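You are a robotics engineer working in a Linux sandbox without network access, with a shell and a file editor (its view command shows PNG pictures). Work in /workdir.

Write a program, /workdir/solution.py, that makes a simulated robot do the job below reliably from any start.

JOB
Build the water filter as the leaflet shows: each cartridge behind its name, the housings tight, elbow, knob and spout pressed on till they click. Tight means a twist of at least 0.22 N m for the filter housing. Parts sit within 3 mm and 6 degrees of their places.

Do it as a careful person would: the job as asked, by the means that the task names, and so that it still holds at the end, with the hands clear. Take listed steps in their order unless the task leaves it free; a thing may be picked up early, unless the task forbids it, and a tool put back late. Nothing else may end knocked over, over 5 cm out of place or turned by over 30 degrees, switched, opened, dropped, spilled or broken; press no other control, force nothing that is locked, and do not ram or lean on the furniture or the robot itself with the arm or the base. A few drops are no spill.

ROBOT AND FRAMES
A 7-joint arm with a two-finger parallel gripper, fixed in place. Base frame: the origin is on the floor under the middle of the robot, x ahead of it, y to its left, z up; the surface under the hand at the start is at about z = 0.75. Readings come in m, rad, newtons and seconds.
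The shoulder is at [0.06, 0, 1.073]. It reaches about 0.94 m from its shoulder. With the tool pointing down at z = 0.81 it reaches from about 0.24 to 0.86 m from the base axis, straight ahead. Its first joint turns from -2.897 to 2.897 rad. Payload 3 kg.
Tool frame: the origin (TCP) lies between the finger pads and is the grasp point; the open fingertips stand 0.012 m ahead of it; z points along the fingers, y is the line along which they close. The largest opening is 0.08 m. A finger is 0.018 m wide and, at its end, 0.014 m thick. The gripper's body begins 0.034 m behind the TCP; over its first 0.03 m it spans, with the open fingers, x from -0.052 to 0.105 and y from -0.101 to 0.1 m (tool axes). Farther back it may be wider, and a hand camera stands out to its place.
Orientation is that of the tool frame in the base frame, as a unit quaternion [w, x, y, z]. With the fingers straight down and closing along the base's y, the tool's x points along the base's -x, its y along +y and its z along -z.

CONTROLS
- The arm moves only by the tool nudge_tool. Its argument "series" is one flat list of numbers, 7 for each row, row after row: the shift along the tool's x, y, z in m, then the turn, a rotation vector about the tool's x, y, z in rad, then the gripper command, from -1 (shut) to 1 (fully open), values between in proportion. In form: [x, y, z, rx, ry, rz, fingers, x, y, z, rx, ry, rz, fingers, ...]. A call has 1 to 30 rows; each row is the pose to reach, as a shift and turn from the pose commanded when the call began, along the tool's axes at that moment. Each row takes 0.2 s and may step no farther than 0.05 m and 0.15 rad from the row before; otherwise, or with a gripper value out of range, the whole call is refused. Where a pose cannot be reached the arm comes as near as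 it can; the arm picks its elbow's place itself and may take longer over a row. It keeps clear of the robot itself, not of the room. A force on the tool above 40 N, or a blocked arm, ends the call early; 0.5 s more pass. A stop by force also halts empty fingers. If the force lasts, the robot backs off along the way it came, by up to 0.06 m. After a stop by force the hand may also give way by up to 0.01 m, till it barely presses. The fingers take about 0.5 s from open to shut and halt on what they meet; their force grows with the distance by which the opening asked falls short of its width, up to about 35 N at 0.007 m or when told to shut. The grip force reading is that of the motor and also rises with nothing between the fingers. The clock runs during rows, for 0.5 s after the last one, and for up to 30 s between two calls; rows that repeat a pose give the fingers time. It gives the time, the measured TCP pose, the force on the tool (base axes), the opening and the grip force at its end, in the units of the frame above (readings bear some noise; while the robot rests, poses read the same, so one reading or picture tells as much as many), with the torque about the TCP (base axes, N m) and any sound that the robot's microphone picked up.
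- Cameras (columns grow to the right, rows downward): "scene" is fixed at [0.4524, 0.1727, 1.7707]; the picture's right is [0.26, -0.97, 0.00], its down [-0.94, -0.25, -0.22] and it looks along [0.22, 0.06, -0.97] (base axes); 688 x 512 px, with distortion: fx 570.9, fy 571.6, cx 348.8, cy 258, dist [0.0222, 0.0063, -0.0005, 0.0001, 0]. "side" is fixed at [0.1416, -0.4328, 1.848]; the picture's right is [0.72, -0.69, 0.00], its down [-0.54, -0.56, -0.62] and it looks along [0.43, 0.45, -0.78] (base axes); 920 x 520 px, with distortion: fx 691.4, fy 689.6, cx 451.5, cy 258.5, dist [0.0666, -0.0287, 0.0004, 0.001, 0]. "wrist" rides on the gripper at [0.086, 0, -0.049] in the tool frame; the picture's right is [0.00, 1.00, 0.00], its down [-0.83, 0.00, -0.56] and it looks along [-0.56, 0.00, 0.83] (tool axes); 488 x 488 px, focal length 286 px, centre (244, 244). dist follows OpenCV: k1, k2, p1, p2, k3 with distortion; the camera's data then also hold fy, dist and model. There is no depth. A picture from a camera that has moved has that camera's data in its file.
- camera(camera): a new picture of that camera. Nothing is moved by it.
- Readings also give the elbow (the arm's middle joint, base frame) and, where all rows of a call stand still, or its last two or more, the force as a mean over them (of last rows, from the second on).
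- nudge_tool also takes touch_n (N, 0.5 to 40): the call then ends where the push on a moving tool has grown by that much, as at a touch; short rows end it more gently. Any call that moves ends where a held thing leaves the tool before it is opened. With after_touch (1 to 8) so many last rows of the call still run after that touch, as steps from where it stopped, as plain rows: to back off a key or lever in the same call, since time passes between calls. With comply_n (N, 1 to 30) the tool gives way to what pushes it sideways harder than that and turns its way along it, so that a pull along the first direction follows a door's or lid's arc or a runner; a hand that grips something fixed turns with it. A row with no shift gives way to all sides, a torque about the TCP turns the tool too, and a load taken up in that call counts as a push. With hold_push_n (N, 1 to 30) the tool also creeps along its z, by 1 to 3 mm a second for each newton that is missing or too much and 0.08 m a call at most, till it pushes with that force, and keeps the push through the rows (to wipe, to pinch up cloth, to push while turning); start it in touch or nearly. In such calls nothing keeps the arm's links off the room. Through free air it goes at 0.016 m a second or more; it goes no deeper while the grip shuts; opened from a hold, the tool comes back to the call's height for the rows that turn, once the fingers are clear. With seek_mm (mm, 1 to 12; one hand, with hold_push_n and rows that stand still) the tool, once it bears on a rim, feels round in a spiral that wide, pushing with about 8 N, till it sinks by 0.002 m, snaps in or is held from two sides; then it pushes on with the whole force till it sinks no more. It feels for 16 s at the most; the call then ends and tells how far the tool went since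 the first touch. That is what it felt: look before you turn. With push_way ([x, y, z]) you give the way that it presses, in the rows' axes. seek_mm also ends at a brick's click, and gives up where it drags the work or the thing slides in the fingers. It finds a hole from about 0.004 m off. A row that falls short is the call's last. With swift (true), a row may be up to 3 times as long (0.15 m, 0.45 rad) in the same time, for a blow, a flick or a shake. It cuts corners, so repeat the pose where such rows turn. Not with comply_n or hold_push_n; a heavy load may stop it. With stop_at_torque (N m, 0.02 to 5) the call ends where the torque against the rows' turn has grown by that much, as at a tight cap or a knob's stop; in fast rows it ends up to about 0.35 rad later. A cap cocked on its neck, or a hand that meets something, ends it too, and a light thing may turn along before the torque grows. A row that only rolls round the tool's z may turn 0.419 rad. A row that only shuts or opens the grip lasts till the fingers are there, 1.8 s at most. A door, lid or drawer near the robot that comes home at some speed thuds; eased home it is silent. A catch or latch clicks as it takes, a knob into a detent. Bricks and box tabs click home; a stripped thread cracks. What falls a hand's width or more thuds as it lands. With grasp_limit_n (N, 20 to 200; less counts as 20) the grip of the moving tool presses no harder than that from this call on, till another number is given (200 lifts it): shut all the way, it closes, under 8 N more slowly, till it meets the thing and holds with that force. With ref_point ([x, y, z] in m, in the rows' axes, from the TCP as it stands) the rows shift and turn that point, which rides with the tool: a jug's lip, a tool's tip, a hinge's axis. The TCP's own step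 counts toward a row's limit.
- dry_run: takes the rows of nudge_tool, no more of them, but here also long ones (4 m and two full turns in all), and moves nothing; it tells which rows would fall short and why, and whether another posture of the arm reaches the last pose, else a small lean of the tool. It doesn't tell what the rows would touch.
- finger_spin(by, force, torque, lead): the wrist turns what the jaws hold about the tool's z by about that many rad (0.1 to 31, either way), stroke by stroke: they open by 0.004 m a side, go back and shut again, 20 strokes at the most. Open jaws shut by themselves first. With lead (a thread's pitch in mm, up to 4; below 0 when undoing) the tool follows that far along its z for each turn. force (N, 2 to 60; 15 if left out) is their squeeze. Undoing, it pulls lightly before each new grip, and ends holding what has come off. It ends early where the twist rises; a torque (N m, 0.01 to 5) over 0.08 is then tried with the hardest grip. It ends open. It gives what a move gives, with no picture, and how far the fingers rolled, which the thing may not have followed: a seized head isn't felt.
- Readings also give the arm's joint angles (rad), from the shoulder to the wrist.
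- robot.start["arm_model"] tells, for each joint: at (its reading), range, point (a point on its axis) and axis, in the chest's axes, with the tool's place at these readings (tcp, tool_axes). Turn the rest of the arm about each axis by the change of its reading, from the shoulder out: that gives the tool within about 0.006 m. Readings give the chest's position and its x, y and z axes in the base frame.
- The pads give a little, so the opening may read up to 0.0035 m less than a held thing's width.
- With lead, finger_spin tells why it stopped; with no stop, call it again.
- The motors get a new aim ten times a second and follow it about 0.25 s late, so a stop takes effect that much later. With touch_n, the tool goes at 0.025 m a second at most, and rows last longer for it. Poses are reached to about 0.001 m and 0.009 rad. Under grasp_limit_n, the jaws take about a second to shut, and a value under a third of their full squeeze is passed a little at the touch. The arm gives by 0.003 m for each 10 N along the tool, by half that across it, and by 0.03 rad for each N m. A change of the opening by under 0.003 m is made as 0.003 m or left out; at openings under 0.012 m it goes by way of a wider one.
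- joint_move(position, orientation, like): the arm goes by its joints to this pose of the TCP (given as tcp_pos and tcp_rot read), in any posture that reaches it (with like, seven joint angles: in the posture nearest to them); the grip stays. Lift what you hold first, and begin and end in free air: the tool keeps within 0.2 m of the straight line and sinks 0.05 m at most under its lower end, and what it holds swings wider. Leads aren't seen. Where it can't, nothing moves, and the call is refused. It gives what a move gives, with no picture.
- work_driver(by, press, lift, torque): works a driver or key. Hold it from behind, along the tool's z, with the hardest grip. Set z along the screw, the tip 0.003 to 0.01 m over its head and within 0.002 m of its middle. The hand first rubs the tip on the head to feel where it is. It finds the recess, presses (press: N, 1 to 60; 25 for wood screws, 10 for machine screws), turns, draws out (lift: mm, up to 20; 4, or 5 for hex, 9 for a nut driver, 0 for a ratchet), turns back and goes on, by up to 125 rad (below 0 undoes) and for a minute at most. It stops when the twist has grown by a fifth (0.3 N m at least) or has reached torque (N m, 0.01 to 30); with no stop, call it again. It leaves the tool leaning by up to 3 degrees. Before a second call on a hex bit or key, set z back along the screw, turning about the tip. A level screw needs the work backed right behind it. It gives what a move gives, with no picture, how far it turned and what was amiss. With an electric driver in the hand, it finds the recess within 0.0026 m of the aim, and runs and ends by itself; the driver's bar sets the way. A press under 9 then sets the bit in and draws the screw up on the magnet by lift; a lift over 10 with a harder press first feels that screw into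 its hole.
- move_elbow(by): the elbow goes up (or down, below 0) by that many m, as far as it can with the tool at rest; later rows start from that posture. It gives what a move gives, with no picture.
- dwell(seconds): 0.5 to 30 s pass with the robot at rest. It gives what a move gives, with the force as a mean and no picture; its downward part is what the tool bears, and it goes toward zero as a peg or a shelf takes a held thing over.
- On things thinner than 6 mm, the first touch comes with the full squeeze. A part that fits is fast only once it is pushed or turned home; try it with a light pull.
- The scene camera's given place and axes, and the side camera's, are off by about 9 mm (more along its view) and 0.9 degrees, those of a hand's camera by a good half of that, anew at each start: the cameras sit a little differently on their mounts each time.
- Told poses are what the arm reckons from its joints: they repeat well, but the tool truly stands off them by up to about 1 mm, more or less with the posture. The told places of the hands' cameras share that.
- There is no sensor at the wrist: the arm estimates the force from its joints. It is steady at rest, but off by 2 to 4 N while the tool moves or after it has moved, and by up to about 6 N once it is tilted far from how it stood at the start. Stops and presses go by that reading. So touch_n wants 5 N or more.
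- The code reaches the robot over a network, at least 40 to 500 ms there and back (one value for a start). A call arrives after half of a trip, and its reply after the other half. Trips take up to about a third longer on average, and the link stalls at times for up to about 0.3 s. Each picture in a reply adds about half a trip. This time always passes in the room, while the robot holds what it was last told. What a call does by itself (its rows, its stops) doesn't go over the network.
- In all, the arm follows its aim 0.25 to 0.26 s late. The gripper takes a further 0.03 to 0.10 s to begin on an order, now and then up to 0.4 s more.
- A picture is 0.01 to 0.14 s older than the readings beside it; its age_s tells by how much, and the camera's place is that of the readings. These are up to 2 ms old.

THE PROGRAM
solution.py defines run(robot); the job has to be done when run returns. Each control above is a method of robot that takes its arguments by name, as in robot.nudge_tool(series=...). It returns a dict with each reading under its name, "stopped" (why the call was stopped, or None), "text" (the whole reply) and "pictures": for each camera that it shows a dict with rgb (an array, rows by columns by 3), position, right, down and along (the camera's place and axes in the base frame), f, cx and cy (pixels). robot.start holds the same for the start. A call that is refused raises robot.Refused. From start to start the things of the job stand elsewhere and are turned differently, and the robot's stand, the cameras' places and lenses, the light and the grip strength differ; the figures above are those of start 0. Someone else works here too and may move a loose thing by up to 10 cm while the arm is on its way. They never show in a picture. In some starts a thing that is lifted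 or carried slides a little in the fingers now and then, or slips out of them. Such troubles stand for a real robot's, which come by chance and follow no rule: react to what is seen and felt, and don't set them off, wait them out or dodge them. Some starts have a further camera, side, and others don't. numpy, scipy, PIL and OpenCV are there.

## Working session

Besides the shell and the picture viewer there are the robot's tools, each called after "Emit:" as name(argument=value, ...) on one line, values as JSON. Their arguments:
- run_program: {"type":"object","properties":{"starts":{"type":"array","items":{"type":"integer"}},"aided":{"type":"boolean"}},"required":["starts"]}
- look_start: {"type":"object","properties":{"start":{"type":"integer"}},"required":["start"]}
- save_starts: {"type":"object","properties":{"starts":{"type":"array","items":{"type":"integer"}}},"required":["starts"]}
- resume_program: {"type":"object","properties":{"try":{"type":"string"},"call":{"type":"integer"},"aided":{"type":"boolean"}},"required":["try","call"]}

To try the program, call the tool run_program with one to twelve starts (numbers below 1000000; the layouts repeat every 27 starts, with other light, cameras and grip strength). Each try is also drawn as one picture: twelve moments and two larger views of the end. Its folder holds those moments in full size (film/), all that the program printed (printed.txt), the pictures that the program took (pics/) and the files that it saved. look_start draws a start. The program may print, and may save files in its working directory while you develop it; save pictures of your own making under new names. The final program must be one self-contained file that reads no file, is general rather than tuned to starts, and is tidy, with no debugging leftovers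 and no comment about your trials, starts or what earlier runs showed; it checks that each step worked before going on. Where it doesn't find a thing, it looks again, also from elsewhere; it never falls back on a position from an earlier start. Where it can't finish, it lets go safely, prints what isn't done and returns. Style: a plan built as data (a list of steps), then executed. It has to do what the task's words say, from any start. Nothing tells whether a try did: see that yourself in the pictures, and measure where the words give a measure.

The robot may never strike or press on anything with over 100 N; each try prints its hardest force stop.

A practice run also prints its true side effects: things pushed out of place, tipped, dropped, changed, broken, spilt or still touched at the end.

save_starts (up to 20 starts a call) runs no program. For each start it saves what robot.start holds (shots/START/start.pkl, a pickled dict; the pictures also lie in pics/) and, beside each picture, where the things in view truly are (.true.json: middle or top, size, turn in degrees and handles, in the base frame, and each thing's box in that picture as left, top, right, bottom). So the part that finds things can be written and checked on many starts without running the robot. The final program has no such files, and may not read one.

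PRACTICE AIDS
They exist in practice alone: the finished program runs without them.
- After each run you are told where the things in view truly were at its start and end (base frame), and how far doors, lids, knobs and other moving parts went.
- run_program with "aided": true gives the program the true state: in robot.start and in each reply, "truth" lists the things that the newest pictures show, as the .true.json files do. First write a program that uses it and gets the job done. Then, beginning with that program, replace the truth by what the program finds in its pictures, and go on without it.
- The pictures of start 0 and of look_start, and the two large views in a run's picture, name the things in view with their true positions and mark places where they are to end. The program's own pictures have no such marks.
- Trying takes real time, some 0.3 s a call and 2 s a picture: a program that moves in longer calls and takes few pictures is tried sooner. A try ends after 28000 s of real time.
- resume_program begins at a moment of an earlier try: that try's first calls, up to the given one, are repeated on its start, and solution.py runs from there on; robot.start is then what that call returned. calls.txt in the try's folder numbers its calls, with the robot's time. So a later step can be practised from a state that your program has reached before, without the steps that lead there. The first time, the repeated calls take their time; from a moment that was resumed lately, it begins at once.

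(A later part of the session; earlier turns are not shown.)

```bash
cd /workdir && cat src/e_search.py src/f_bench.py
```

```text
# ---------------------------------------------------------------------------------------------
# Searching pictures for a thing
# ---------------------------------------------------------------------------------------------

def peaks(scores, places, apart, count):
    """Indices of the highest scores whose places lie apart."""
    chosen, left = [], np.argsort(-scores)
    while len(left) and len(chosen) < count:
        chosen.append(left[0])
        left = left[length(places[left] - places[left[0]]) > apart]
    return chosen


class Evidence:
    """What a view says for or against a thing, leaving out what known things explain."""

    def __init__(self, view, known, plate=np.empty((0, 3))):
        self.view = view
        self.free = np.float32(view.open * (1 - view.cover(known))).ravel()
        self.on_plate = view.cover(plate).ravel()
        self.grain = self.free * view.grain.ravel()
        self.maps = {}

    def colour(self, name):
        """Agreement with a colour, or with "ground", for each pixel."""
        if name not in self.maps:
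            colours = {key: picture.ravel() for key, picture in self.view.colours.items()}
            colours["ground"] = colours["green"] + colours["wood"] + self.on_plate * colours["grey"]
            doubtful = self.on_plate * (name in ("grey", "white", "black", "chrome"))
            self.maps[name] = np.float32(self.free * colours[name] * (1 - 0.45 * doubtful))
        return self.maps[name]

    def pixels_of(self, name):
        rows, columns = np.nonzero(self.colour(name).reshape(self.view.open.shape) > 0.5)
        return np.c_[columns, rows]

    def tally(self, points, names, offsets=np.zeros((1, 3))):
        """For coloured points at each offset: their agreement, and how many of them show."""
        view, camera = self.view, self.view.camera
        local = (np.float32(offsets @ camera[:3, :3])[:, None]
                 + np.float32((points - camera[:3, 3]) @ camera[:3, :3]))
        where = view.index(np.float32(view.centre)
                           + view.focal * local[..., :2] / np.maximum(local[..., 2:], 1e-3))
        agreement = sum((self.colour(name)[where[:, names == name]].sum(1) for name in set(names)),
                        np.zeros(len(offsets)))
        return agreement, self.free[where].sum(1), np.full(len(offsets), len(points))

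    def close_tally(self, body):
        """Tallies of a body's colours, of the ground around it and of its edges."""
        view, eye, (shape, pose) = self.view, self.view.eye, body
        coat, names = placed(pose, some(shape.coat, 300)), some(shape.coat_colour, 300)
        facing = ~hidden(coat + 2 * MM * unit(eye - coat), eye, [body])
        points, tangents = contour(body, eye)
        visible = ~hidden(points, eye, [body])
        points, tangents = points[visible], tangents[visible]
        aside = (3 * MM + 0.03 * shape.size) * unit(np.cross(tangents, eye - points))
        around = np.vstack([points + aside, points - aside])
        around = around[~hidden(around + 0.2 * unit(around - eye), eye, [body])]
        pixels, along = view.directions(points, tangents)
        edge = view.index(pixels)
        agreement = (self.grain[edge] * (along @ [1, -1j]) ** 2).real.sum()
        return (self.tally(coat[facing], names[facing]),
                self.tally(around, np.full(len(around), shape.ground)),
                ([agreement], [self.free[edge].sum()], [len(edge)]))


def share(tallies):
    """The agreement over several views; a thing that hardly shows in any gets little."""
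    agreement, seen, tried = np.swapaxes(tallies, 0, 1)
    return agreement.sum(0) / np.maximum(seen.sum(0), 0.6 * tried.mean(0) + 1e-6)


def likeness(evidence, body):
    """How much the pictures look like the body, from about 0 to 1."""
    tallies = [each.close_tally(body) for each in evidence if each.view.takes_in(body)]
    if not tallies:
        return 0.0
    colour, ground, edges = (share(part)[0] for part in zip(*tallies))
    return 0.5 * colour * (0.2 + 0.8 * ground) + 0.5 * edges * (0.3 + 0.7 * colour)


def glance(evidence, inside, names, around, ground, places):
    """A quick score at each place: the colours of some points, and ground at others."""
    colour = share([each.tally(inside, names, places) for each in evidence])
    return colour * (0.1 + share([each.tally(around, np.full(len(around), ground), places)
                                  for each in evidence]))


def stances(evidence, kind, rest, grounds):
    """Promising poses of a thing in one of its rests. A ground is a height and a test of places."""
    shape, coat = kind.shape, placed(rest, kind.shape.coat)
    top = np.argmax(coat[:, 2] - 0.01 * length(coat - coat.mean(0)) - (shape.coat_colour == "chrome"))
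    rest, anchor = shifted(rest, coat[top] * [-1, -1, 0]), coat[top] * Z
    places = [np.empty((0, 3))]
    for height, spans in grounds:
        seen = np.vstack([each.view.onto_level(each.pixels_of(shape.coat_colour[top]), height + anchor[2])
                          for each in evidence])
        cells = np.unique(np.round(seen[:, :2] / kind.spacing) @ [1, 1j]) * kind.spacing
        seen = np.c_[cells.real, cells.imag, np.full(len(cells), height)]
        places.append(seen[spans(seen)])
    places = np.vstack(places)
    around = some(Relief(placed(rest, shape.skin), -1).fringe(2 + (shape.size > 0.1)), 24)
    inside, names = placed(rest, some(shape.coat, 24)), some(shape.coat_colour, 24)
    yaws = [0.0]
    if not kind.spins_freely(rest):
        yaws = spread(0, 2 * np.pi, min(2 * kind.spacing / shape.size, 20 * DEG))[1:]
        halo = anchor + np.percentile(length(around[:, :2]), 25) * circle(Z, 12)
        scores = glance(evidence, anchor + 0.5 * kind.spacing * circle(Z, 3),
                        shape.coat_colour[[top] * 3], halo, shape.ground, places)
        places = places[np.argsort(-scores)[:800]]
    scores, poses = [], []
    for yaw in yaws:
        turn = turned(Z, yaw)
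        score = glance(evidence, placed(turn, inside), names, placed(turn, around), shape.ground, places)
        for best in peaks(score, places, 1.9 * kind.spacing, 3 + 20 // len(yaws)):
            scores.append(score[best])
            poses.append(shifted(turn @ rest, places[best]))
    return distinct(kind, np.array(scores), poses, 0.12, 20)


def distinct(kind, scores, poses, apart, count):
    """The best poses that differ from each other by some share of the thing's size."""
    shape = kind.shape
    marks = [placed(pose, shape.middle + shape.size * np.array([Z, -Z, Y * (not kind.round)])).ravel()
             for pose in poses]
    return [poses[k] for k in peaks(scores, np.array(marks), apart * shape.size, count)]


def candidates(evidence, kind, grounds, count):
    """The likeliest poses of a kind of thing."""
    poses = [pose for rest in kind.rests for pose in stances(evidence, kind, rest, grounds)]
    scores = np.array([likeness(evidence, Body(kind.shape, pose)) for pose in poses])
    return distinct(kind, scores, poses, 0.3, count)


# ---------------------------------------------------------------------------------------------
# The table as the robot knows it
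# ---------------------------------------------------------------------------------------------

@dataclass(eq=False)
class Thing:
    """`pose` is where it was last seen, and `found` whether it is believed to be there still."""
    name: str
    kind: Kind
    pose: np.ndarray = None
    found: bool = False

    @property
    def body(self):
        return Body(self.kind.shape, self.pose)

    @property
    def middle(self):
        return placed(self.pose, self.kind.shape.middle[None])[0]

    @property
    def outline(self):
        return placed(self.pose, self.kind.shape.outline)

    def spans(self, places, margin=0.0):
        """Which places lie over its slab."""
        local = placed(np.linalg.inv(self.pose), places)
        return (abs(local[:, :2]) < self.kind.shape.slab[:2] + margin).all(1)

    def guess(self, slack=8 * MM):
        """That it rests about where it was last seen."""
        rise, tilt = self.kind.play
        turn = 1e-4 if self.kind.spins_freely(self.pose) else slack / self.kind.shape.size
        return Guess(self.body, pose_of(self.middle), [slack, slack, rise, tilt, tilt, turn])


CAMERA = np.array([0.086, 0, -0.049])
SIGHT = unit(np.array([-0.36, 0, 0.93]))


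def sightings():
    """Tool poses at the origin that look down on a place from all sides, at several slants."""
    downs = [-Z] + [np.sin(slant) * heading(side) - np.cos(slant) * Z
                    for slant in (18 * DEG, 34 * DEG) for side in np.arange(0, 360, 45) * DEG]
    tools = []
    for upright_tool in SPINS[::2] @ DOWNWARD:
        sight = upright_tool[:3, :3] @ SIGHT
        tools += [turned(unit(np.cross(sight, down)), np.arccos(min(sight @ down, 1))) @ upright_tool
                  for down in downs]
    return np.array(tools)


SIGHTINGS = sightings()


class Bench:
    """Looks at the table and keeps track of everything on it."""

    def __init__(self, robot, parts):
        self.robot, self.arm, self.mount = robot, Arm(robot), Mount()
        self.base, self.loose = Thing("base", BASE), list(parts)
        self.boards = [Thing("board", BOARD), Thing("board", BOARD)]
        self.tray, self.holders = None, []
        self.held, self.grip, self.in_hand = None, None, None
        self.heaps, self.clear = np.empty((2, 0, 3))
        self.fence = np.array([[1, 0, -2.0]])

    # What is known ---------------------------------------------------------------------------

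    def things(self, *without):
        return [thing for thing in (self.base, *self.loose, *self.boards)
                if thing.found and thing not in without]

    def bodies(self, *without):
        if self.held:
            self.held.pose = self.arm.pose @ self.in_hand
        return [thing.body for thing in self.things(*without)]

    def load(self):
        """The outline of what the hand holds, in the tool's frame."""
        return placed(self.in_hand, self.held.kind.shape.outline) if self.held else np.empty((0, 3))

    def relief(self, *without, heaps=True):
        """The height map. While anything is unaccounted for, it is high everywhere."""
        points = [skins(self.bodies(self.held, *without)), [[0.5, 0, TABLE]], *[self.heaps] * heaps]
        complete = all(thing.found for thing in (self.base, *self.loose))
        return Relief(np.vstack(points), TABLE if complete else TABLE + 0.19)

    def indoors(self, outlines, margin=0.04):
        """Which outlines stay over the table as far as it was seen; beyond it there may be walls."""
        return (outlines[..., :2] @ self.fence[:, :2].T + self.fence[:, 2]).max((-1, -2)) < -margin

    def join_to_base(self, thing, seat):
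        self.loose.remove(thing)
        self.base.kind = replace(self.base.kind,
                                 shape=self.base.kind.shape.joined(thing.kind.shape, seat))

    # Looking ---------------------------------------------------------------------------------

    def go(self, tool):
        self.arm.travel(tool, self.relief(), self.load())

    def snap(self):
        fingers = finger_points(self.arm.pose[None], self.arm.width)[0]
        picture = self.robot.camera(camera="wrist")["pictures"]["wrist"]
        return View(picture, self.mount, np.split(fingers, 2))

    def look_at(self, points, distance, earlier=(), subject=None, roll=None):
        """A view of the points from a free and easy place, and from a new side if possible.

        `roll` asks for a spin of the hand, from the one that has the camera toward the robot."""
        linkage, target = self.arm.linkage, (points.min(0) + points.max(0)) / 2
        tools = np.tile(SIGHTINGS, (3, 1, 1))
        distances = distance + np.repeat([0, 0.06, 0.14], len(SIGHTINGS))
        sights = tools[:, :3, :3] @ SIGHT
        eyes = target - distances[:, None] * sights
        tools[:, :3, 3] = eyes - tools[:, :3, :3] @ CAMERA
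        joints, margins, forearms = linkage.solve(tools)
        outlines = np.concatenate([placed(tools, np.vstack([HAND[::3], self.load()])), forearms,
                                   finger_points(tools, self.arm.width)[:, ::3]], 1)
        leans, spins = lean_and_spin(tools)
        costs = (20 * (distances - distance) + 2 * length(leans) ** 2
                 + 0.3 * abs(joints[:, 6] - self.arm.reading["joint angles"][6])
                 + 60 * np.maximum(linkage.stretch(tools) - Linkage.EASY_REACH, 0)
                 + 100 * (margins < 0.15) + 1000 * (self.relief().gap(outlines) < 20 * MM)
                 + 1000 * ~self.indoors(outlines[:, ::5]))
        if roll is not None:
            costs += 2 * wrapped(spins - linkage.azimuth(target) - roll) ** 2
        for view in earlier:
            costs += 5 * np.exp(-(length(unit(target - view.eye) - sights) / 0.45) ** 2)
        others, best = self.bodies(subject, self.held), np.argsort(costs)[:60]
        costs = costs[best] + [12 * hidden(some(points, 60), eyes[k], others).mean() for k in best]
        if costs.min() >= 1000:
            raise Mishap("there is no room to look from")
        self.go(self.arm.within_reach(tools[best[np.argmin(costs)]]))
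        return self.snap()

    def look_at_thing(self, thing, earlier=(), roll=None):
        return self.look_at(thing.outline, 0.25 + 0.35 * thing.kind.shape.size, earlier, thing, roll)

    def evidence(self, views, thing, on_base=False):
        """What the views say about one thing, given all the others."""
        if thing in self.boards:
            known = skins(board.body for board in self.boards if board.found and board is not thing)
            return [Evidence(view, known) for view in views]
        if not on_base or self.base not in self.things(thing):
            return [Evidence(view, skins(self.bodies(thing, *self.boards))) for view in views]
        base, flat = skins([self.base.body]), self.base.kind.shape.skin[:, 2] == PLATE_TOP * MM
        known = np.vstack([skins(self.bodies(thing, self.base, *self.boards)), base[~flat]])
        return [Evidence(view, known, base[flat]) for view in views]

    def likeness(self, thing, views):
        on_base = self.base.found and self.base.spans(thing.middle[None], 0.02)[0]
        return likeness(self.evidence(views, thing, on_base), thing.body)

    def refine(self, thing, views, slack=8 * MM, blur=4.0):
        """Fits a thing to the views."""
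        guess = thing.guess(slack)
        fit(views, [guess], self.bodies(thing), blur)
        thing.pose = guess.pose

    def support(self, thing, views):
        """How well its edges are borne out just where it is believed to be."""
        guess = Guess(thing.body, thing.pose, [1e-6] * 6)
        fit(views, [guess], self.bodies(thing), blur=0.8)
        return guess.support

    # Finding things --------------------------------------------------------------------------

    def grounds(self, thing, on_base, allowed):
        """The heights at which a thing may rest, each with a test of the places that it spans."""
        slabs = [slab for slab in ([self.base] if on_base else self.boards)
                 if slab.found and thing.kind.shape.slab is None]

        def on_table(places):
            return allowed(places) & ~np.any([slab.spans(places, -0.03) for slab in slabs], 0)

        return [(TABLE, on_table)] * (not on_base) + [
            (TABLE + slab.kind.shape.slab[2],
             lambda places, slab=slab: allowed(places) & slab.spans(places, 0.03)) for slab in slabs]

    def search(self, thing, views, near=None, within=0.2):
        """The pose at which the views show a thing best, if they show it, and its likeness."""
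        def allowed(places):
            inside = abs(self.arm.linkage.radius(places) - 0.6) < 0.37
            return inside if near is None else inside & (length((places - near)[:, :2]) < within)

        kind, others = thing.kind, self.bodies(thing)
        best, best_score = None, kind.likely
        for on_base in (False, True):
            grounds = self.grounds(thing, on_base, allowed)
            if grounds and best is None:
                evidence = self.evidence(views, thing, on_base)
                for pose in candidates(evidence, kind, grounds, 5):
                    guess = replace(thing, pose=pose).guess(3 * kind.spacing)
                    fit(views, [guess], others, blur=kind.spacing / (0.75 * MM))
                    score = likeness(evidence, guess.body)
                    if score > best_score:
                        best, best_score = guess.pose, score
        return best, best_score

    def spot(self, thing, views, near=None):
        """Takes a thing's pose from the views, and tells whether they show it."""
        pose, _ = self.search(thing, views, near)
        thing.found = pose is not None
        if thing.found:
            thing.pose = pose
        return thing.found

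    def find(self, thing):
        """Looks for a thing about its last place, and then all over the table."""
        thing.found, views = False, []
        if thing.pose is not None:
            near = np.r_[thing.middle[:2], TABLE + 0.02]
            for _ in range(4):
                views.append(self.look_at(near + 0.08 * circle(Z, 20), 0.34, views))
                if len(views) > 1 and self.spot(thing, views, near):
                    return views
        for depth in (0.0, -0.2, 0.12):
            views += self.sweep(depth, 0.3)
            if self.spot(thing, views):
                return views
        raise Mishap(f"the {thing.name} is nowhere to be seen")

    def locate(self, thing):
        """Makes sure of a thing and its neighbours with a fresh look; returns views that show it."""
        for _ in range(4):
            for missing in (self.base, *self.loose):
                if not missing.found:
                    self.find(missing)
            views = [self.look_at_thing(thing)]
            if not self.has_stayed(thing, views):
                views = self.find(thing)[-2:]
                views.append(self.look_at_thing(thing, views))
                self.refine(thing, views)
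                thing.found = self.likeness(thing, views[-1:]) > 0.8 * thing.kind.likely
            self.review(views[-1], thing)
            if all(each.found for each in (self.base, *self.loose)):
                return views
        raise Mishap(f"the {thing.name} could not be made out")

    def has_stayed(self, thing, views):
        """Whether the views show a thing where it was, and no better nearby."""
        self.refine(thing, views, 4 * MM)
        score = self.likeness(thing, views)
        return (score > 0.85 * thing.kind.likely
                and score > self.search(thing, views, thing.middle, 0.15)[1] - 0.1)

    def review(self, view, *without):
        """Notices which things in plain sight are no longer where they were."""
        for thing in self.things(self.held, *self.boards, *without):
            points = thing.outline
            plain = view.shows(points) & ~hidden(points, view.eye, self.bodies(thing))
            if plain.mean() > 0.6 and length(thing.middle - view.eye) < 0.45:
                if self.likeness(thing, [view]) < 0.75 * thing.kind.likely:
                    thing.found = False

    # Getting to know the table ---------------------------------------------------------------

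    def work_area(self):
        """Places on the table where the fixed camera sees the green of the boards."""
        for camera in ("scene", "side"):
            if camera in self.robot.start["pictures"]:
                view = View(self.robot.start["pictures"][camera], Mount())
                red, green, blue = cv2.split(np.log(cv2.GaussianBlur(view.rgb, (0, 0), 2) + 8))
                mask = ndimage.binary_opening(green - np.maximum(red, blue) > 0.05, iterations=3)
                places = view.onto_level(np.argwhere(mask)[:, ::-1], TABLE)
                places = places[self.arm.linkage.radius(places) < 1.0]
                if len(places) > 300:
                    return places
        return np.array([0.6 * heading(angle) + TABLE * Z for angle in spread(-0.9, 0.9, 0.1)])

    def sweep(self, depth=0.0, wider=0.0):
        """Views along a line across the work area, `depth` beyond its middle."""
        linkage, places = self.arm.linkage, self.work_area()
        low, high = np.percentile(linkage.azimuth(places), [3, 97])
        ahead, foot = (low + high) / 2, np.r_[linkage.shoulder[:2], TABLE]
        depth += np.percentile((places - foot) @ heading(ahead), [3, 97]).mean() + 0.04
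        views = []
        for azimuth in spread(low + 0.12 - wider, high - 0.12 + wider, 0.17 / depth):
            target = foot + min(depth / np.cos(min(abs(azimuth - ahead), 1.0)), 0.85) * heading(azimuth)
            tool = turned(Z, (ahead + azimuth) / 2) @ turned(Y, 0.25) @ DOWNWARD
            sight = unit(SIGHT - 0.22 * X)
            tool = self.arm.within_reach(shifted(tool, target - tool[:3, :3] @ (CAMERA + 0.4 * sight)))
            if self.indoors(placed(tool, HAND)):
                self.go(tool)
                views.append(self.snap())
        return views

    def map_table(self, views):
        """Notes where the table ends, where it is clear, and heaps for what else lies on it."""
        axis, known = np.arange(-1.2, 1.2, 0.01), skins(self.bodies(*self.boards))
        cells = lattice(axis, axis, [TABLE])
        seen, ground = np.zeros((2, len(cells)))
        for view in views:
            close = length(cells - view.eye) < 0.62
            evidence, where = Evidence(view, known), view.index(view.project(cells[close]))
            seen[close] += evidence.free[where]
            ground[close] += evidence.colour("ground")[where]
        bare, covered = (np.reshape(mask, (len(axis), -1)) for mask in (
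            ground > 0.35 * seen, (seen > 0) & (ground <= 0.35 * seen)))
        areas = ndimage.label(ndimage.binary_opening(bare, iterations=2))[0].ravel()
        sizes = np.bincount(areas)
        table = cells[(areas > 0) & (sizes[areas] > 0.2 * sizes[1:].max(initial=0))]
        self.fence = ConvexHull(np.vstack([table, 0.35 * circle(Z, 12)])[:, :2]).equations
        covered = ndimage.binary_opening(covered, iterations=1)
        inward = 0.01 * ndimage.distance_transform_edt(~bare).ravel()
        heaps = (cells + np.minimum(1.5 * inward, 0.27)[:, None] * Z)[
            covered.ravel() & (self.arm.linkage.radius(cells) > 0.45) & self.indoors(cells[:, None], -0.01)]
        self.heaps = (heaps[:, None] + lattice(*[spread(-4 * MM, 4 * MM, 4 * MM)] * 2, [0])).reshape(-1, 3)
        self.clear = cells[ndimage.binary_erosion(bare, iterations=6).ravel()]

    def calibrate(self):
        """Learns the camera's offset by fitting the base to views from all round."""
        for _ in range(3):
            views = []
            for roll in (1.5, 0, -1.5, -2.7):
                views.append(self.look_at_thing(self.base, views, roll))
            if self.spot(self.base, views[-2:]):
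                guess = self.base.guess(15 * MM)
                fit(views, [guess], blur=8, mount=self.mount)
                self.base.pose = guess.pose
                if min(self.support(self.base, [view]) for view in views) > 0.3:
                    return views
                self.mount.offset = np.eye(4)
            else:
                self.find(self.base)
        raise Mishap("the base could not be made out from close by")

    def note_holders(self):
        """The housings' board has two holders along the side that the housings leave free."""
        housings = [thing.middle for thing in self.things() if thing.kind is HOUSING]
        boards = [board for board in self.boards
                  if housings and board.found and board.spans(np.array(housings)).sum() > 1]
        if boards:
            self.tray = tray = boards[0]
            row, robot = placed(np.linalg.inv(tray.pose), [np.median(housings, 0), self.arm.linkage.shoulder])
            self.holders = [pose_of(np.multiply(at, [-np.sign(robot[0]), -np.sign(row[1]), 1]) * MM)
                            for at in HOLDERS]
            for holder in self.holders:
                tray.kind = replace(tray.kind, shape=tray.kind.shape.joined(HOLDER, holder))

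    def survey(self):
        """Finds the base, the boards and the parts."""
        wide = self.sweep()
        self.mount.balance(wide)
        self.map_table(wide)
        if not self.spot(self.base, wide):
            wide = self.find(self.base)
        around, close = self.calibrate(), []
        for board in self.boards:
            if self.spot(board, wide + around):
                for roll in (-1.5, 1.5):
                    close.append(self.look_at(board.outline + 0.03 * Z, 0.33, close[-1:], board, roll))
        for thing in sorted(self.loose, key=lambda thing: (thing.kind.stemmed, -thing.kind.shape.size * thing.kind.round)):
            self.spot(thing, close + wide)
        self.note_holders()
        things = self.things()
        guesses = [thing.guess() for thing in things]
        fit(around + close, guesses, blur=2, mount=self.mount)
        for thing, guess in zip(things, guesses):
            thing.pose = guess.pose
        self.map_table(wide + around + close)
```

```bash
cd /workdir && cat src/g_route.py dev.py exp.py dv.py t8.py t9.py
```

```text
# ---------------------------------------------------------------------------------------------
# Choosing grips, and stops on the way where one grip cannot do
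# ---------------------------------------------------------------------------------------------

BACK_OUT = pose_of(-0.04 * Z)
REGRIP_COST = 8.0


class Place(NamedTuple):
    """A pose on a carrier (None: the table), and the depth by which a part goes into it."""
    carrier: Thing
    local: np.ndarray
    depth: float = 0.0

    @property
    def pose(self):
        return self.local if self.carrier is None else self.carrier.pose @ self.local


class Room:
    """Rates tool poses by the room about the hand and the arm, and by how easily they are reached."""

    def __init__(self, bench, *without):
        self.bench, self.linkage = bench, bench.arm.linkage
        self.firm, self.heaped = bench.relief(*without, heaps=False), bench.relief(*without)

    def costs(self, tools, openings):
        """Infinite where the tool cannot stand, or cannot back out along the fingers."""
        costs = np.full(len(tools), np.inf)
        tilts = np.arccos(np.clip(-tools[:, 2, 2], -1, 1))
        stretch = np.maximum(self.linkage.stretch(tools), self.linkage.stretch(tools @ BACK_OUT))
        worth = np.flatnonzero((tilts < 68 * DEG) & (abs(tools[:, 2, 1]) < 0.24) & (stretch < Linkage.REACH))
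        for batch in np.array_split(worth, 1 + len(worth) // 300):
            if len(batch):
                costs[batch] = self.crowding(tools[batch], openings[batch])
        return (costs + 1.5 * tilts ** 2 + 10 * tools[:, 2, 1] ** 2
                + 100 * np.maximum(stretch - Linkage.EASY_REACH, 0))

    def crowding(self, tools, openings):
        costs = np.full(len(tools), np.inf)
        fingers, hand = finger_points(tools, openings), placed(tools, HAND)
        free = np.flatnonzero(self.firm.gap(fingers) > 0.5 * MM)
        free = free[self.firm.gap(hand[free]) > 3 * MM]
        if len(free):
            _, margins, forearms = self.linkage.solve(tools[free])
            back = BACK_OUT[2, 3] * tools[free, None, :3, 2]
            fingers, body = fingers[free], np.concatenate([hand[free], forearms], 1)
            near = np.minimum(self.firm.gap(fingers + 5 * MM * Z), self.firm.gap(fingers + back / 2))
            wide = np.minimum(self.firm.gap(body), self.firm.gap(body + back))
            wide = np.minimum(wide, self.firm.gap(fingers + back) + 2 * MM)
            sound = (margins > 0.08) & (wide > 3 * MM) & self.bench.indoors(body[:, ::7] + back, 0.02)
            brushing = np.maximum(6 * MM - self.heaped.gap(body), 0)
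            costs[free[sound]] = (8 * np.exp(-np.maximum(near, -MM) / (2.5 * MM))
                                  + 12 * np.exp(-np.maximum(wide, 0) / (4 * MM))
                                  + 150 * brushing + 10 * np.maximum(0.35 - margins, 0))[sound]
        return costs

    def rate(self, kind, poses, grips=None):
        """For a part at each pose: the cost of each grip, and its best spin about its own axis."""
        grips, spins = grips or kind.grips, SPINS if kind.round else SPINS[:1]
        tools = np.array(poses)[:, None, None] @ spins @ np.array([grip.tool for grip in grips])[:, None]
        openings = np.broadcast_to(np.array([grip.opening for grip in grips])[:, None], tools.shape[:3])
        costs = self.costs(tools.reshape(-1, 4, 4), openings.ravel()).reshape(tools.shape[:3])
        return costs.min(2), spins[costs.argmin(2)]


class Route:
    """The cheapest way of a part to its place, with up to two stops to change the grip."""

    def __init__(self, bench, thing, goal):
        self.bench, self.thing, self.kind, self.goal = bench, thing, thing.kind, goal
        self.room = Room(bench, thing)
        self.own = np.array([grip.cost for grip in self.kind.grips])
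        (direct,), (self.goal_spins,) = self.room.rate(self.kind, [goal.pose])
        self.direct = direct + self.own

    def stops(self):
        """Places to leave the part at, each with the pose that it then rests in."""
        bench, kind, stops = self.bench, self.kind, []
        if kind.stemmed:
            for holder in bench.holders:
                places = [Place(bench.tray, holder @ pose_of(2 * MM * Z) @ spin, 14 * MM) for spin in SPINS]
                stops += [(place, place.pose) for place in places]
        spot = self.free_spot()
        for rest in kind.rests[kind.stemmed:3] if spot is not None else ():
            for yaw in SPINS[:1] if kind.spins_freely(rest) else SPINS[::2]:
                for tilt in (0, -30 * DEG, 30 * DEG) if kind.squat else (0,):
                    poses = [yaw @ rest @ turned(Y, angle) for angle in (tilt, 0)]
                    left, lying_pose = (shifted(pose, spot - self.footing(pose)) for pose in poses)
                    stops.append((Place(None, left), lying_pose))
        outline = kind.shape.outline
        return [(place, rests) for place, rests in stops
                if self.room.firm.gap(placed(place.pose, outline) + (place.depth + 2 * MM) * Z) > 0]

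    def footing(self, pose):
        """The point under the part's middle, level with its lowest point."""
        points = placed(pose, self.kind.shape.skin)
        return np.r_[points[:, :2].mean(0), points[:, 2].min()]

    def free_spot(self):
        """A bare place on the table, within easy reach and far from everything."""
        bench, cells = self.bench, self.bench.clear
        if not len(cells):
            return None
        others = np.vstack([some(bench.heaps, 500) if len(bench.heaps) else bench.heaps,
                            *(thing.outline for thing in bench.things(self.thing))])
        room = KDTree(others[:, :2]).query(cells[:, :2])[0]
        return cells[np.argmax(np.minimum(room, 0.13) - 0.5 * abs(bench.arm.linkage.radius(cells) - 0.45))]

    @cached_property
    def detour(self):
        """For each grip: the cost by way of the best stop, and that stop."""
        stops = self.stops()
        if not stops:
            return np.full(len(self.own), np.inf), [None] * len(self.own)
        leaving, spins = self.room.rate(self.kind, [place.pose for place, _ in stops])
        taking, settled = leaving.copy(), [k for k, (place, rests) in enumerate(stops)
                                           if not np.allclose(place.pose, rests)]
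        if settled:
            taking[settled] = self.room.rate(self.kind, [stops[k][1] for k in settled])[0]
            leaving[settled] += 3
        onward = self.direct
        for _ in range(2):
            costs = leaving + (taking + onward).min(1, keepdims=True) + REGRIP_COST + self.own
            onward = np.minimum(self.direct, costs.min(0))
        return costs.min(0), [stops[k][0]._replace(local=stops[k][0].local @ spins[k, grip])
                              for grip, k in enumerate(costs.argmin(0))]

    def first_grip(self):
        """The grip to take the part with, and the tool's pose in the part's frame."""
        (costs,), (spins,) = self.room.rate(self.kind, [self.thing.pose])
        totals = costs + self.direct
        if totals.min() > costs.min() + REGRIP_COST + 2 and np.isfinite(costs).any():
            totals = np.minimum(totals, costs + self.detour[0])
        if not np.isfinite(totals).any():
            raise Mishap(f"there is no way to take the {self.thing.name} to its place")
        best = int(np.argmin(totals))
        self.total = totals[best], costs[best], self.direct[best]
        return self.kind.grips[best], spins[best] @ self.kind.grips[best].tool

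    def destination(self, grip):
        """Where to go with the part in this grip, spun so that the grip's tool pose applies."""
        number = next(k for k, each in enumerate(self.kind.grips) if each is grip)
        if self.direct[number] > REGRIP_COST + 2 and self.detour[0][number] < self.direct[number]:
            return self.detour[1][number]
        if not np.isfinite(self.direct[number]):
            raise Mishap(f"there is no room to put the {self.thing.name} down")
        return self.goal._replace(local=self.goal.local @ self.goal_spins[number])


# ---- development only ----
import pickle, time, traceback


class Proxy:
    """Records everything for offline study."""
    def __init__(self, robot):
        self._r, self.log, self.Refused = robot, [], robot.Refused
        self.start = robot.start
        self.truth = {}
        self._keep('start', {}, robot.start)

    def _keep(self, name, kw, r):
        r = dict(r)
        r['pictures'] = {c: dict(p, rgb=cv2.imencode('.png', np.asarray(p['rgb']))[1]) for c, p in (r.get('pictures') or {}).items() if name == 'camera' or c == 'scene'}
        if r.get('truth'): self.truth = r['truth']
        self.log.append((name, kw, r))

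    def __getattr__(self, name):
        def call(**kw):
            r = getattr(self._r, name)(**kw)
            self._keep(name, kw, r)
            return r
        return call

def run(robot):
    robot = Proxy(robot)
    try:
        bench = Bench(robot, [])
        t=time.time()
        bench.survey()
        print([len(v) for v in bench.dump], time.time()-t, bench.arm.reading['time'])
    except Exception:
        traceback.print_exc()
        print(traceback.format_exc())
    pickle.dump(robot.log, open('log.pkl', 'wb'))
import pickle,glob,time,sys,os
exec(''.join(open(f'/workdir/src/{f}').read() for f in sorted(os.listdir('/workdir/src')) if f.endswith('.py')))
from montage import mont,save
from cam import bright
np.set_printoptions(precision=3,suppress=True,linewidth=170)
def surveys(): return {int(f.split('start')[1].split('/')[0]):f for f in sorted(glob.glob('/workdir/runs/01[01]*/survey.pkl'))}
def load_survey(i):
    d=pickle.load(open(surveys()[i],'rb')); mount=Mount(); views=[]; T={}
    for l in d['log']:
        p=l['pic']; p['rgb']=cv2.imdecode(p['rgb'],1)
        for t in l['truth'] or []: T[t['name'],tuple(np.round(t['centre'],2))]=t
        if l['cam']=='wrist':
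            F=finger_points(l['tool'][None],l['width'])[0]; views.append(View(p,mount,np.split(F,2)))
    d['start']['pictures']['scene']['rgb']=cv2.imdecode(d['start']['pictures']['scene']['rgb'],1)
    return d,mount,views,list(T.values())
def draw(view,bodies,others=(),sc=1,crop=False,g=0.7):
    P=[contour(b,view.eye)[0] for b in bodies]
    im=bright(view.rgb,g); lo=np.zeros(2,int)
    if P:
        P=np.vstack(P); P=P[view.shows(P)&~hidden(P,view.eye,[*bodies,*others])]; uv=view.project(P)
    else: uv=np.zeros((0,2))
    if crop and len(uv):
        lo=np.maximum(uv.min(0)-14,0).astype(int); hi=np.minimum(uv.max(0)+14,488).astype(int); sc=crop/(hi-lo).max(); im=im[lo[1]:hi[1],lo[0]:hi[0]]
    im=cv2.resize(im,None,fx=sc,fy=sc,interpolation=cv2.INTER_CUBIC)
    for u in (uv-lo+0.5)*sc-0.5: cv2.circle(im,(int(u[0]*8),int(u[1]*8)),7,(255,255,0),-1,cv2.LINE_AA,3)
    return im
def tpose(t,z=None): return pose_of((*t['centre'][:2],t['foot_top_z'][0] if z is None else z),t['yaw']*DEG*Z)
def load_log(pat):
    log=pickle.load(open(sorted(glob.glob(f'/workdir/runs/{pat}/log.pkl'))[-1],'rb'))
    for n,k,r in log:
        for p in r['pictures'].values(): p['rgb']=cv2.imdecode(p['rgb'],1)
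    return log
def log_views(log,mount):
    """views with tool, width, truth, call number"""
    out=[]
    for c,(n,k,r) in enumerate(log):
        if 'tcp_pos' in r: tool=pose_of(r['tcp_pos'],Rotation.from_quat(np.roll(r['tcp_rot'],-1)).as_rotvec()); w=r['gripper_width']
        if n=='camera' and 'wrist' in r['pictures']:
            v=View(r['pictures']['wrist'],mount,np.split(finger_points(tool[None],w)[0],2)); v.tool,v.width,v.truth,v.call=tool,w,r.get('truth'),c; out.append(v)
    return out
def all_truth(views):
    T={}
    for v in views:
        for t in v.truth or []: T[t['name'],tuple(np.round(t['centre'],2))]=t
    return list(T.values())
def sheet(views,cols=4,sc=.75,bodies=None):
    ims=[]
    for v in views:
        im=np.ascontiguousarray(np.uint8(draw(v,bodies or [],sc=sc,g=.8))); cv2.putText(im,str(v.call),(4,18),0,.6,(255,255,0),2); ims.append(im)
    save('m',mont(ims,cols))
from t5 import *
def world(i):
    log=load_log(f'01[23]_start{i}'); w=pickle.load(open(f'viz/w{i}.pkl','rb'))
    class R: start=log[0][2]
    b=Bench(R,[Thing(n,names[n],p,p is not None) for n,p in zip('housing housing housing mineral ring ring ring carbon sediment knob elbow spout'.split(),w['loose'])])
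    b.mount.offset,b.mount.cast=w['off'],w['cast']; b.base.pose,b.base.found=w['base'],True
    for k,p in zip(b.boards,w['boards']): k.pose,k.found=p,True
    V=log_views(log,b.mount); return b,V,all_truth(V)
def errs(b,T):
    E=np.array([min([th.middle-t['centre'] for t in T if th.name in t['name']],key=length) for th in b.loose[:10]])*1000
    return f'{E.mean(0).round(1)} sd {E.std(0).round(1)}'
if __name__=='__main__':
  for i in (14,0,2,4,5,7,10,13,20,25):
    b,V,T=world(i); e0=errs(b,T); o=b.mount.offset; t0=time.time()
    th=[b.base]+b.loose[:10]; G=[t.guess() for t in th]
    fit(V[-8:],G,blur=2,mount=b.mount)
    for t,g in zip(th,G): t.pose=g.pose
    d=between(o,b.mount.offset); print(i,e0,'->',errs(b,T),(d[:3,3]*1000).round(1),(turn_of(d)/DEG).round(2),'%.0fs'%(time.time()-t0))
  b,V,T=world(4); th=b.loose[-1]; b.search(th,V[5:9]+V[:5]); print([(round(a,2),round(s,2),p[:3,3]) for a,s,p in th.tried])
from dv import *
from scipy.spatial import cKDTree
for nm,k in dict(ring=RING,cart=CARBON,hous=HOUSING,knob=KNOB,elbow=ELBOW,spout=SPOUT).items():
    tr=cKDTree(k.shape.skin); bad=[]
    for g in k.grips:
        d=min(tr.query(placed(g.tool@pose_of(-b*Z),HAND))[0].min() for b in (0,.02))
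        f=min(tr.query(finger_points((g.tool@pose_of(-b*Z))[None],g.opening)[0])[0].min() for b in (0,.015,.03))
        a=g.tool[:3,2]; 
        if d<.006 or f<.003: bad.append((round(g.width*1000),int(round(np.degrees(np.arccos(-a[2])))),'cam'+('up' if g.tool[2,0]>0 else 'dn'),round(g.cost,1),round(d*1000),round(f*1000)))
    print(nm,len(k.grips),sorted(set(bad)))
```

View /workdir/start0/pics/000_scene.png

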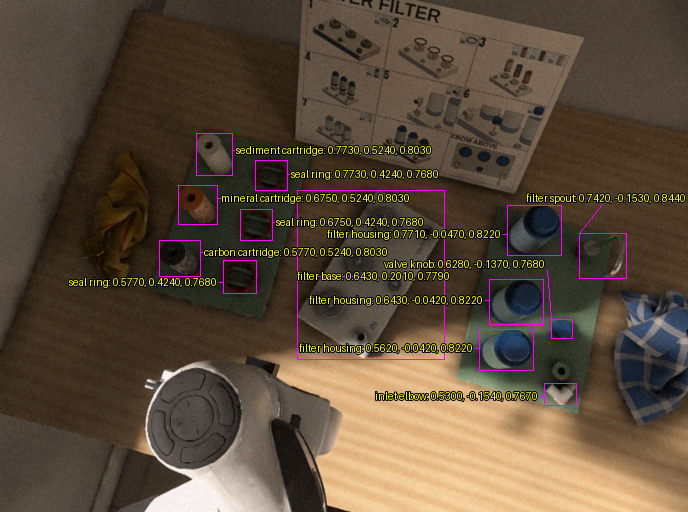

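```bash
cd /workdir && cat t5.py montage.py mp.py pr.py | head -120; ls runs shots/0 shots/0/pics viz | head -90; cat shots/0/pics/000_scene.true.json | head -c 3500
```

```text
from dv import *
names={'housing':HOUSING,'mineral':MINERAL,'carbon':CARBON,'sediment':SEDIMENT,'ring':RING,'knob':KNOB,'elbow':ELBOW,'spout':SPOUT}
def setup(i,parts=True):
    log=load_log(f'01[23]_start{i}')
    class R: start=log[0][2]
    b=Bench(R,[Thing(n,names[n]) for n in 'housing housing housing mineral ring ring ring carbon sediment knob elbow spout'.split()]); V=log_views(log,b.mount)
    sweep=V[:-8]; around,close=(V[-4:],V[-8:-4]) if i in (4,7) else (V[-8:-4],V[-4:])
    b.mount.balance(sweep); b.map_table(sweep); b.search(b.base,around[-2:])
    g=b.base.guess(.015); fit(around,[g],blur=8,mount=b.mount); b.base.pose=g.pose
    for k in b.boards: b.search(k,sweep+around)
    return b,sweep,around,close,all_truth(V)
if __name__=='__main__':
  for i in map(int,sys.argv[1:]):
    b,sweep,around,close,T=setup(i); out=[]
    for th in b.loose:
        t0=time.time(); b.search(th,close+sweep,**({"near":np.mean([k.middle for k in b.boards],0),"within":9} if os.environ.get("ALL") else {}))
        if not th.found: out.append(th.name+' MISSED'); continue
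        m=th.middle; e=min([length(m-t['centre']) for t in T if th.name in t['name']])
        far=sorted([(r[0],length(placed(r[2],th.kind.shape.middle[None])[0]-m)*1000) for r in th.tried if length(placed(r[2],th.kind.shape.middle[None])[0]-m)>0.004 or (not th.kind.round and length(turn_of(between(r[2],th.pose)))>.2)]+[(0,0)])[-1]
        if th.name not in('housing','ring') or e>.002: out.append(f"{th.name[:4]} {th.score:.2f} ({far[0]:.2f}@{far[1]:.0f}) {e*1000:.1f} {time.time()-t0:.0f}s")
    print(i,' | '.join(out),flush=True)
    pickle.dump(dict(off=b.mount.offset,cast=b.mount.cast,base=b.base.pose,boards=[k.pose for k in b.boards],loose=[k.pose for k in b.loose]),open(f'viz/w{i}.pkl','wb'))
import pickle,cv2,numpy as np,sys
def load(i): return pickle.load(open(f'shots/{i}/start.pkl','rb'))
def mont(ims,cols,w=None):
    h=max(i.shape[0] for i in ims); W=max(i.shape[1] for i in ims)
    rows=(len(ims)+cols-1)//cols
    M=np.zeros((rows*h,cols*W,3),np.uint8)
    for k,i in enumerate(ims):
        if i.ndim==2: i=np.dstack([i]*3)
        M[k//cols*h:k//cols*h+i.shape[0],k%cols*W:k%cols*W+i.shape[1]]=i
    return M
def save(n,im): cv2.imwrite('viz/'+n+'.png',im[...,::-1] if im.ndim==3 else im)
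if __name__=='__main__':
    for g in range(3):
        save(f'sc{g}',mont([load(i)['pictures']['scene']['rgb'] for i in range(9*g,9*g+9)],3))
    for i in range(40):
        s=load(i); print(i,s['tcp_pos'],s['tcp_rot'],s['chest position'],{c:(p['rgb'].shape[:2],p['f'],np.round(p['position'],2).tolist()) for c,p in s['pictures'].items()})
import sys,glob,cv2,numpy as np
from montage import mont
def pics(run,cam='wrist'):
    return sorted(glob.glob(f'runs/{run}*/pics/*_{cam}.png'))
if __name__=='__main__':
    fs=pics(sys.argv[1]); a,b=int(sys.argv[2]),int(sys.argv[3]); sc=float(sys.argv[4]) if len(sys.argv)>4 else 1; cols=int(sys.argv[5]) if len(sys.argv)>5 else 3
    ims=[]
    for f in fs[a:b]:
        im=cv2.resize(cv2.imread(f),None,fx=sc,fy=sc,interpolation=cv2.INTER_CUBIC)
        cv2.putText(im,f.split('/')[-1][:3],(5,20),0,0.6,(0,255,255),2); ims.append(im)
    cv2.imwrite('viz/m.png',mont(ims,cols))
import re,sys,glob
L=open(glob.glob(f'runs/{sys.argv[1]}*/printed.txt')[0]).read().split('\n')
out=['']
for l in L:
    l=re.sub(r"'mean force: \[[^\]]*\]',? ?",'',l); l=re.sub(r"'stops so far[^']*'",'',l); l=re.sub(r'T=\[[^\]]*\] ','',l); l=l.replace('[]','')
    l=re.sub(r'\], \[0\.0\d+, 0\.0\d+, 0\.\d+\]',']',l); l=re.sub(r't=\S+ ','',l); l=re.sub(r'ff=\S+ ','',l)
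    if l.startswith('    '): out[-1]+=' |'+l.strip()
    else: out.append(l) 
print('\n'.join(out))
runs:
003_start5
004_start0
005_start1
006_start1
007_start14
008_start1
009_start1
010_start0
010_start5
011_start10
011_start12
011_start13
011_start14
011_start16
011_start2
011_start20
011_start22
011_start25
011_start3
011_start4
011_start7
012_start4
012_start7
013_start0
013_start10
013_start13
013_start14
013_start2
013_start20
013_start25
013_start5

shots/0:
pics
start.pkl

shots/0/pics:
000_scene.json
000_scene.png
000_scene.true.json
000_side.json
000_side.png
000_side.true.json
000_wrist.json
000_wrist.png
000_wrist.true.json

viz:
a.png
b.png
leaf.png
m.png
sc0.png
sc1.png
sc2.png
w0.pkl
w10.pkl
w13.pkl
w14.pkl
w2.pkl
w20.pkl
w25.pkl
w4.pkl
w5.pkl
w7.pkl
{"time_s": 0.0, "things": [{"name": "filter base", "centre": [0.643, 0.201, 0.779], "size": [0.27, 0.14, 0.058], "yaw": -17.0, "tilt": 0, "foot_top_z": [0.75, 0.808], "box": [297, 190, 444, 359]}, {"name": "seal ring", "centre": [0.577, 0.424, 0.768], "size": [0.058, 0.058, 0.004], "yaw": 90.0, "tilt": 0, "foot_top_z": [0.766, 0.77], "box": [223, 260, 256, 293]}, {"name": "sediment cartridge", "centre": [0.773, 0.524, 0.803], "size": [0.042, 0.042, 0.09], "yaw": 90.0, "tilt": 0, "foot_top_z": [0.758, 0.848], "box": [196, 133, 232, 175]}, {"name": "seal ring", "centre": [0.675, 0.424, 0.768], "size": [0.058, 0.058, 0.004], "yaw": 90.0, "tilt": 0, "foot_top_z": [0.766, 0.77], "box": [240, 209, 272, 240]}, {"name": "carbon cartridge", "centre": [0.577, 0.524, 0.803], "size": [0.042, 0.042, 0.09], "yaw": 90.0, "tilt": 0, "foot_top_z": [0.758, 0.848], "box": [159, 240, 200, 276]}, {"name": "seal ring", "centre": [0.773, 0.424, 0.768], "size": [0.058, 0.058, 0.004], "yaw": 90.0, "tilt": 0, "foot_top_z": [0.766, 0.77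], "box": [255, 160, 287, 190]}, {"name": "mineral cartridge", "centre": [0.675, 0.524, 0.803], "size": [0.042, 0.042, 0.09], "yaw": 90.0, "tilt": 0, "foot_top_z": [0.758, 0.848], "box": [178, 185, 217, 224]}, {"name": "filter housing", "centre": [0.562, -0.042, 0.822], "size": [0.059, 0.058, 0.128], "yaw": 89.0, "tilt": 0, "foot_top_z": [0.758, 0.886], "box": [479, 329, 533, 370]}, {"name": "filter housing", "centre": [0.643, -0.042, 0.822], "size": [0.059, 0.058, 0.128], "yaw": 8.0, "tilt": 0, "foot_top_z": [0.758, 0.886], "box": [489, 279, 543, 324]}, {"name": "filter housing", "centre": [0.771, -0.047, 0.822], "size": [0.059, 0.058, 0.128], "yaw": 53.0, "tilt": 0, "foot_top_z": [0.758, 0.886], "box": [507, 205, 561, 255]}, {"name": "inlet elbow", "centre": [0.53, -0.154, 0.767], "size": [0.019, 0.04, 0.04], "yaw": -119.0, "tilt": 90, "foot_top_z": [0.756, 0.778], "box": [544, 383, 576, 405]}, {"name": "valve knob", "centre": [0.628, -0.137, 0.768], "size": [0.03, 0.03, 0.02], "yaw": -79.0, "tilt": 0, "foot_top_z": [0.758, 0.778], "box": [551, 319, 572, 338]}, {"name": "filter spout", "centre": [0.742, -0.153, 0.844], "size": [0.026, 0.079, 0.17], "yaw": -92.0, "tilt": 3, "foot_top_z": [0.757, 0.932], "box": [579, 233, 626, 278]}]}
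```

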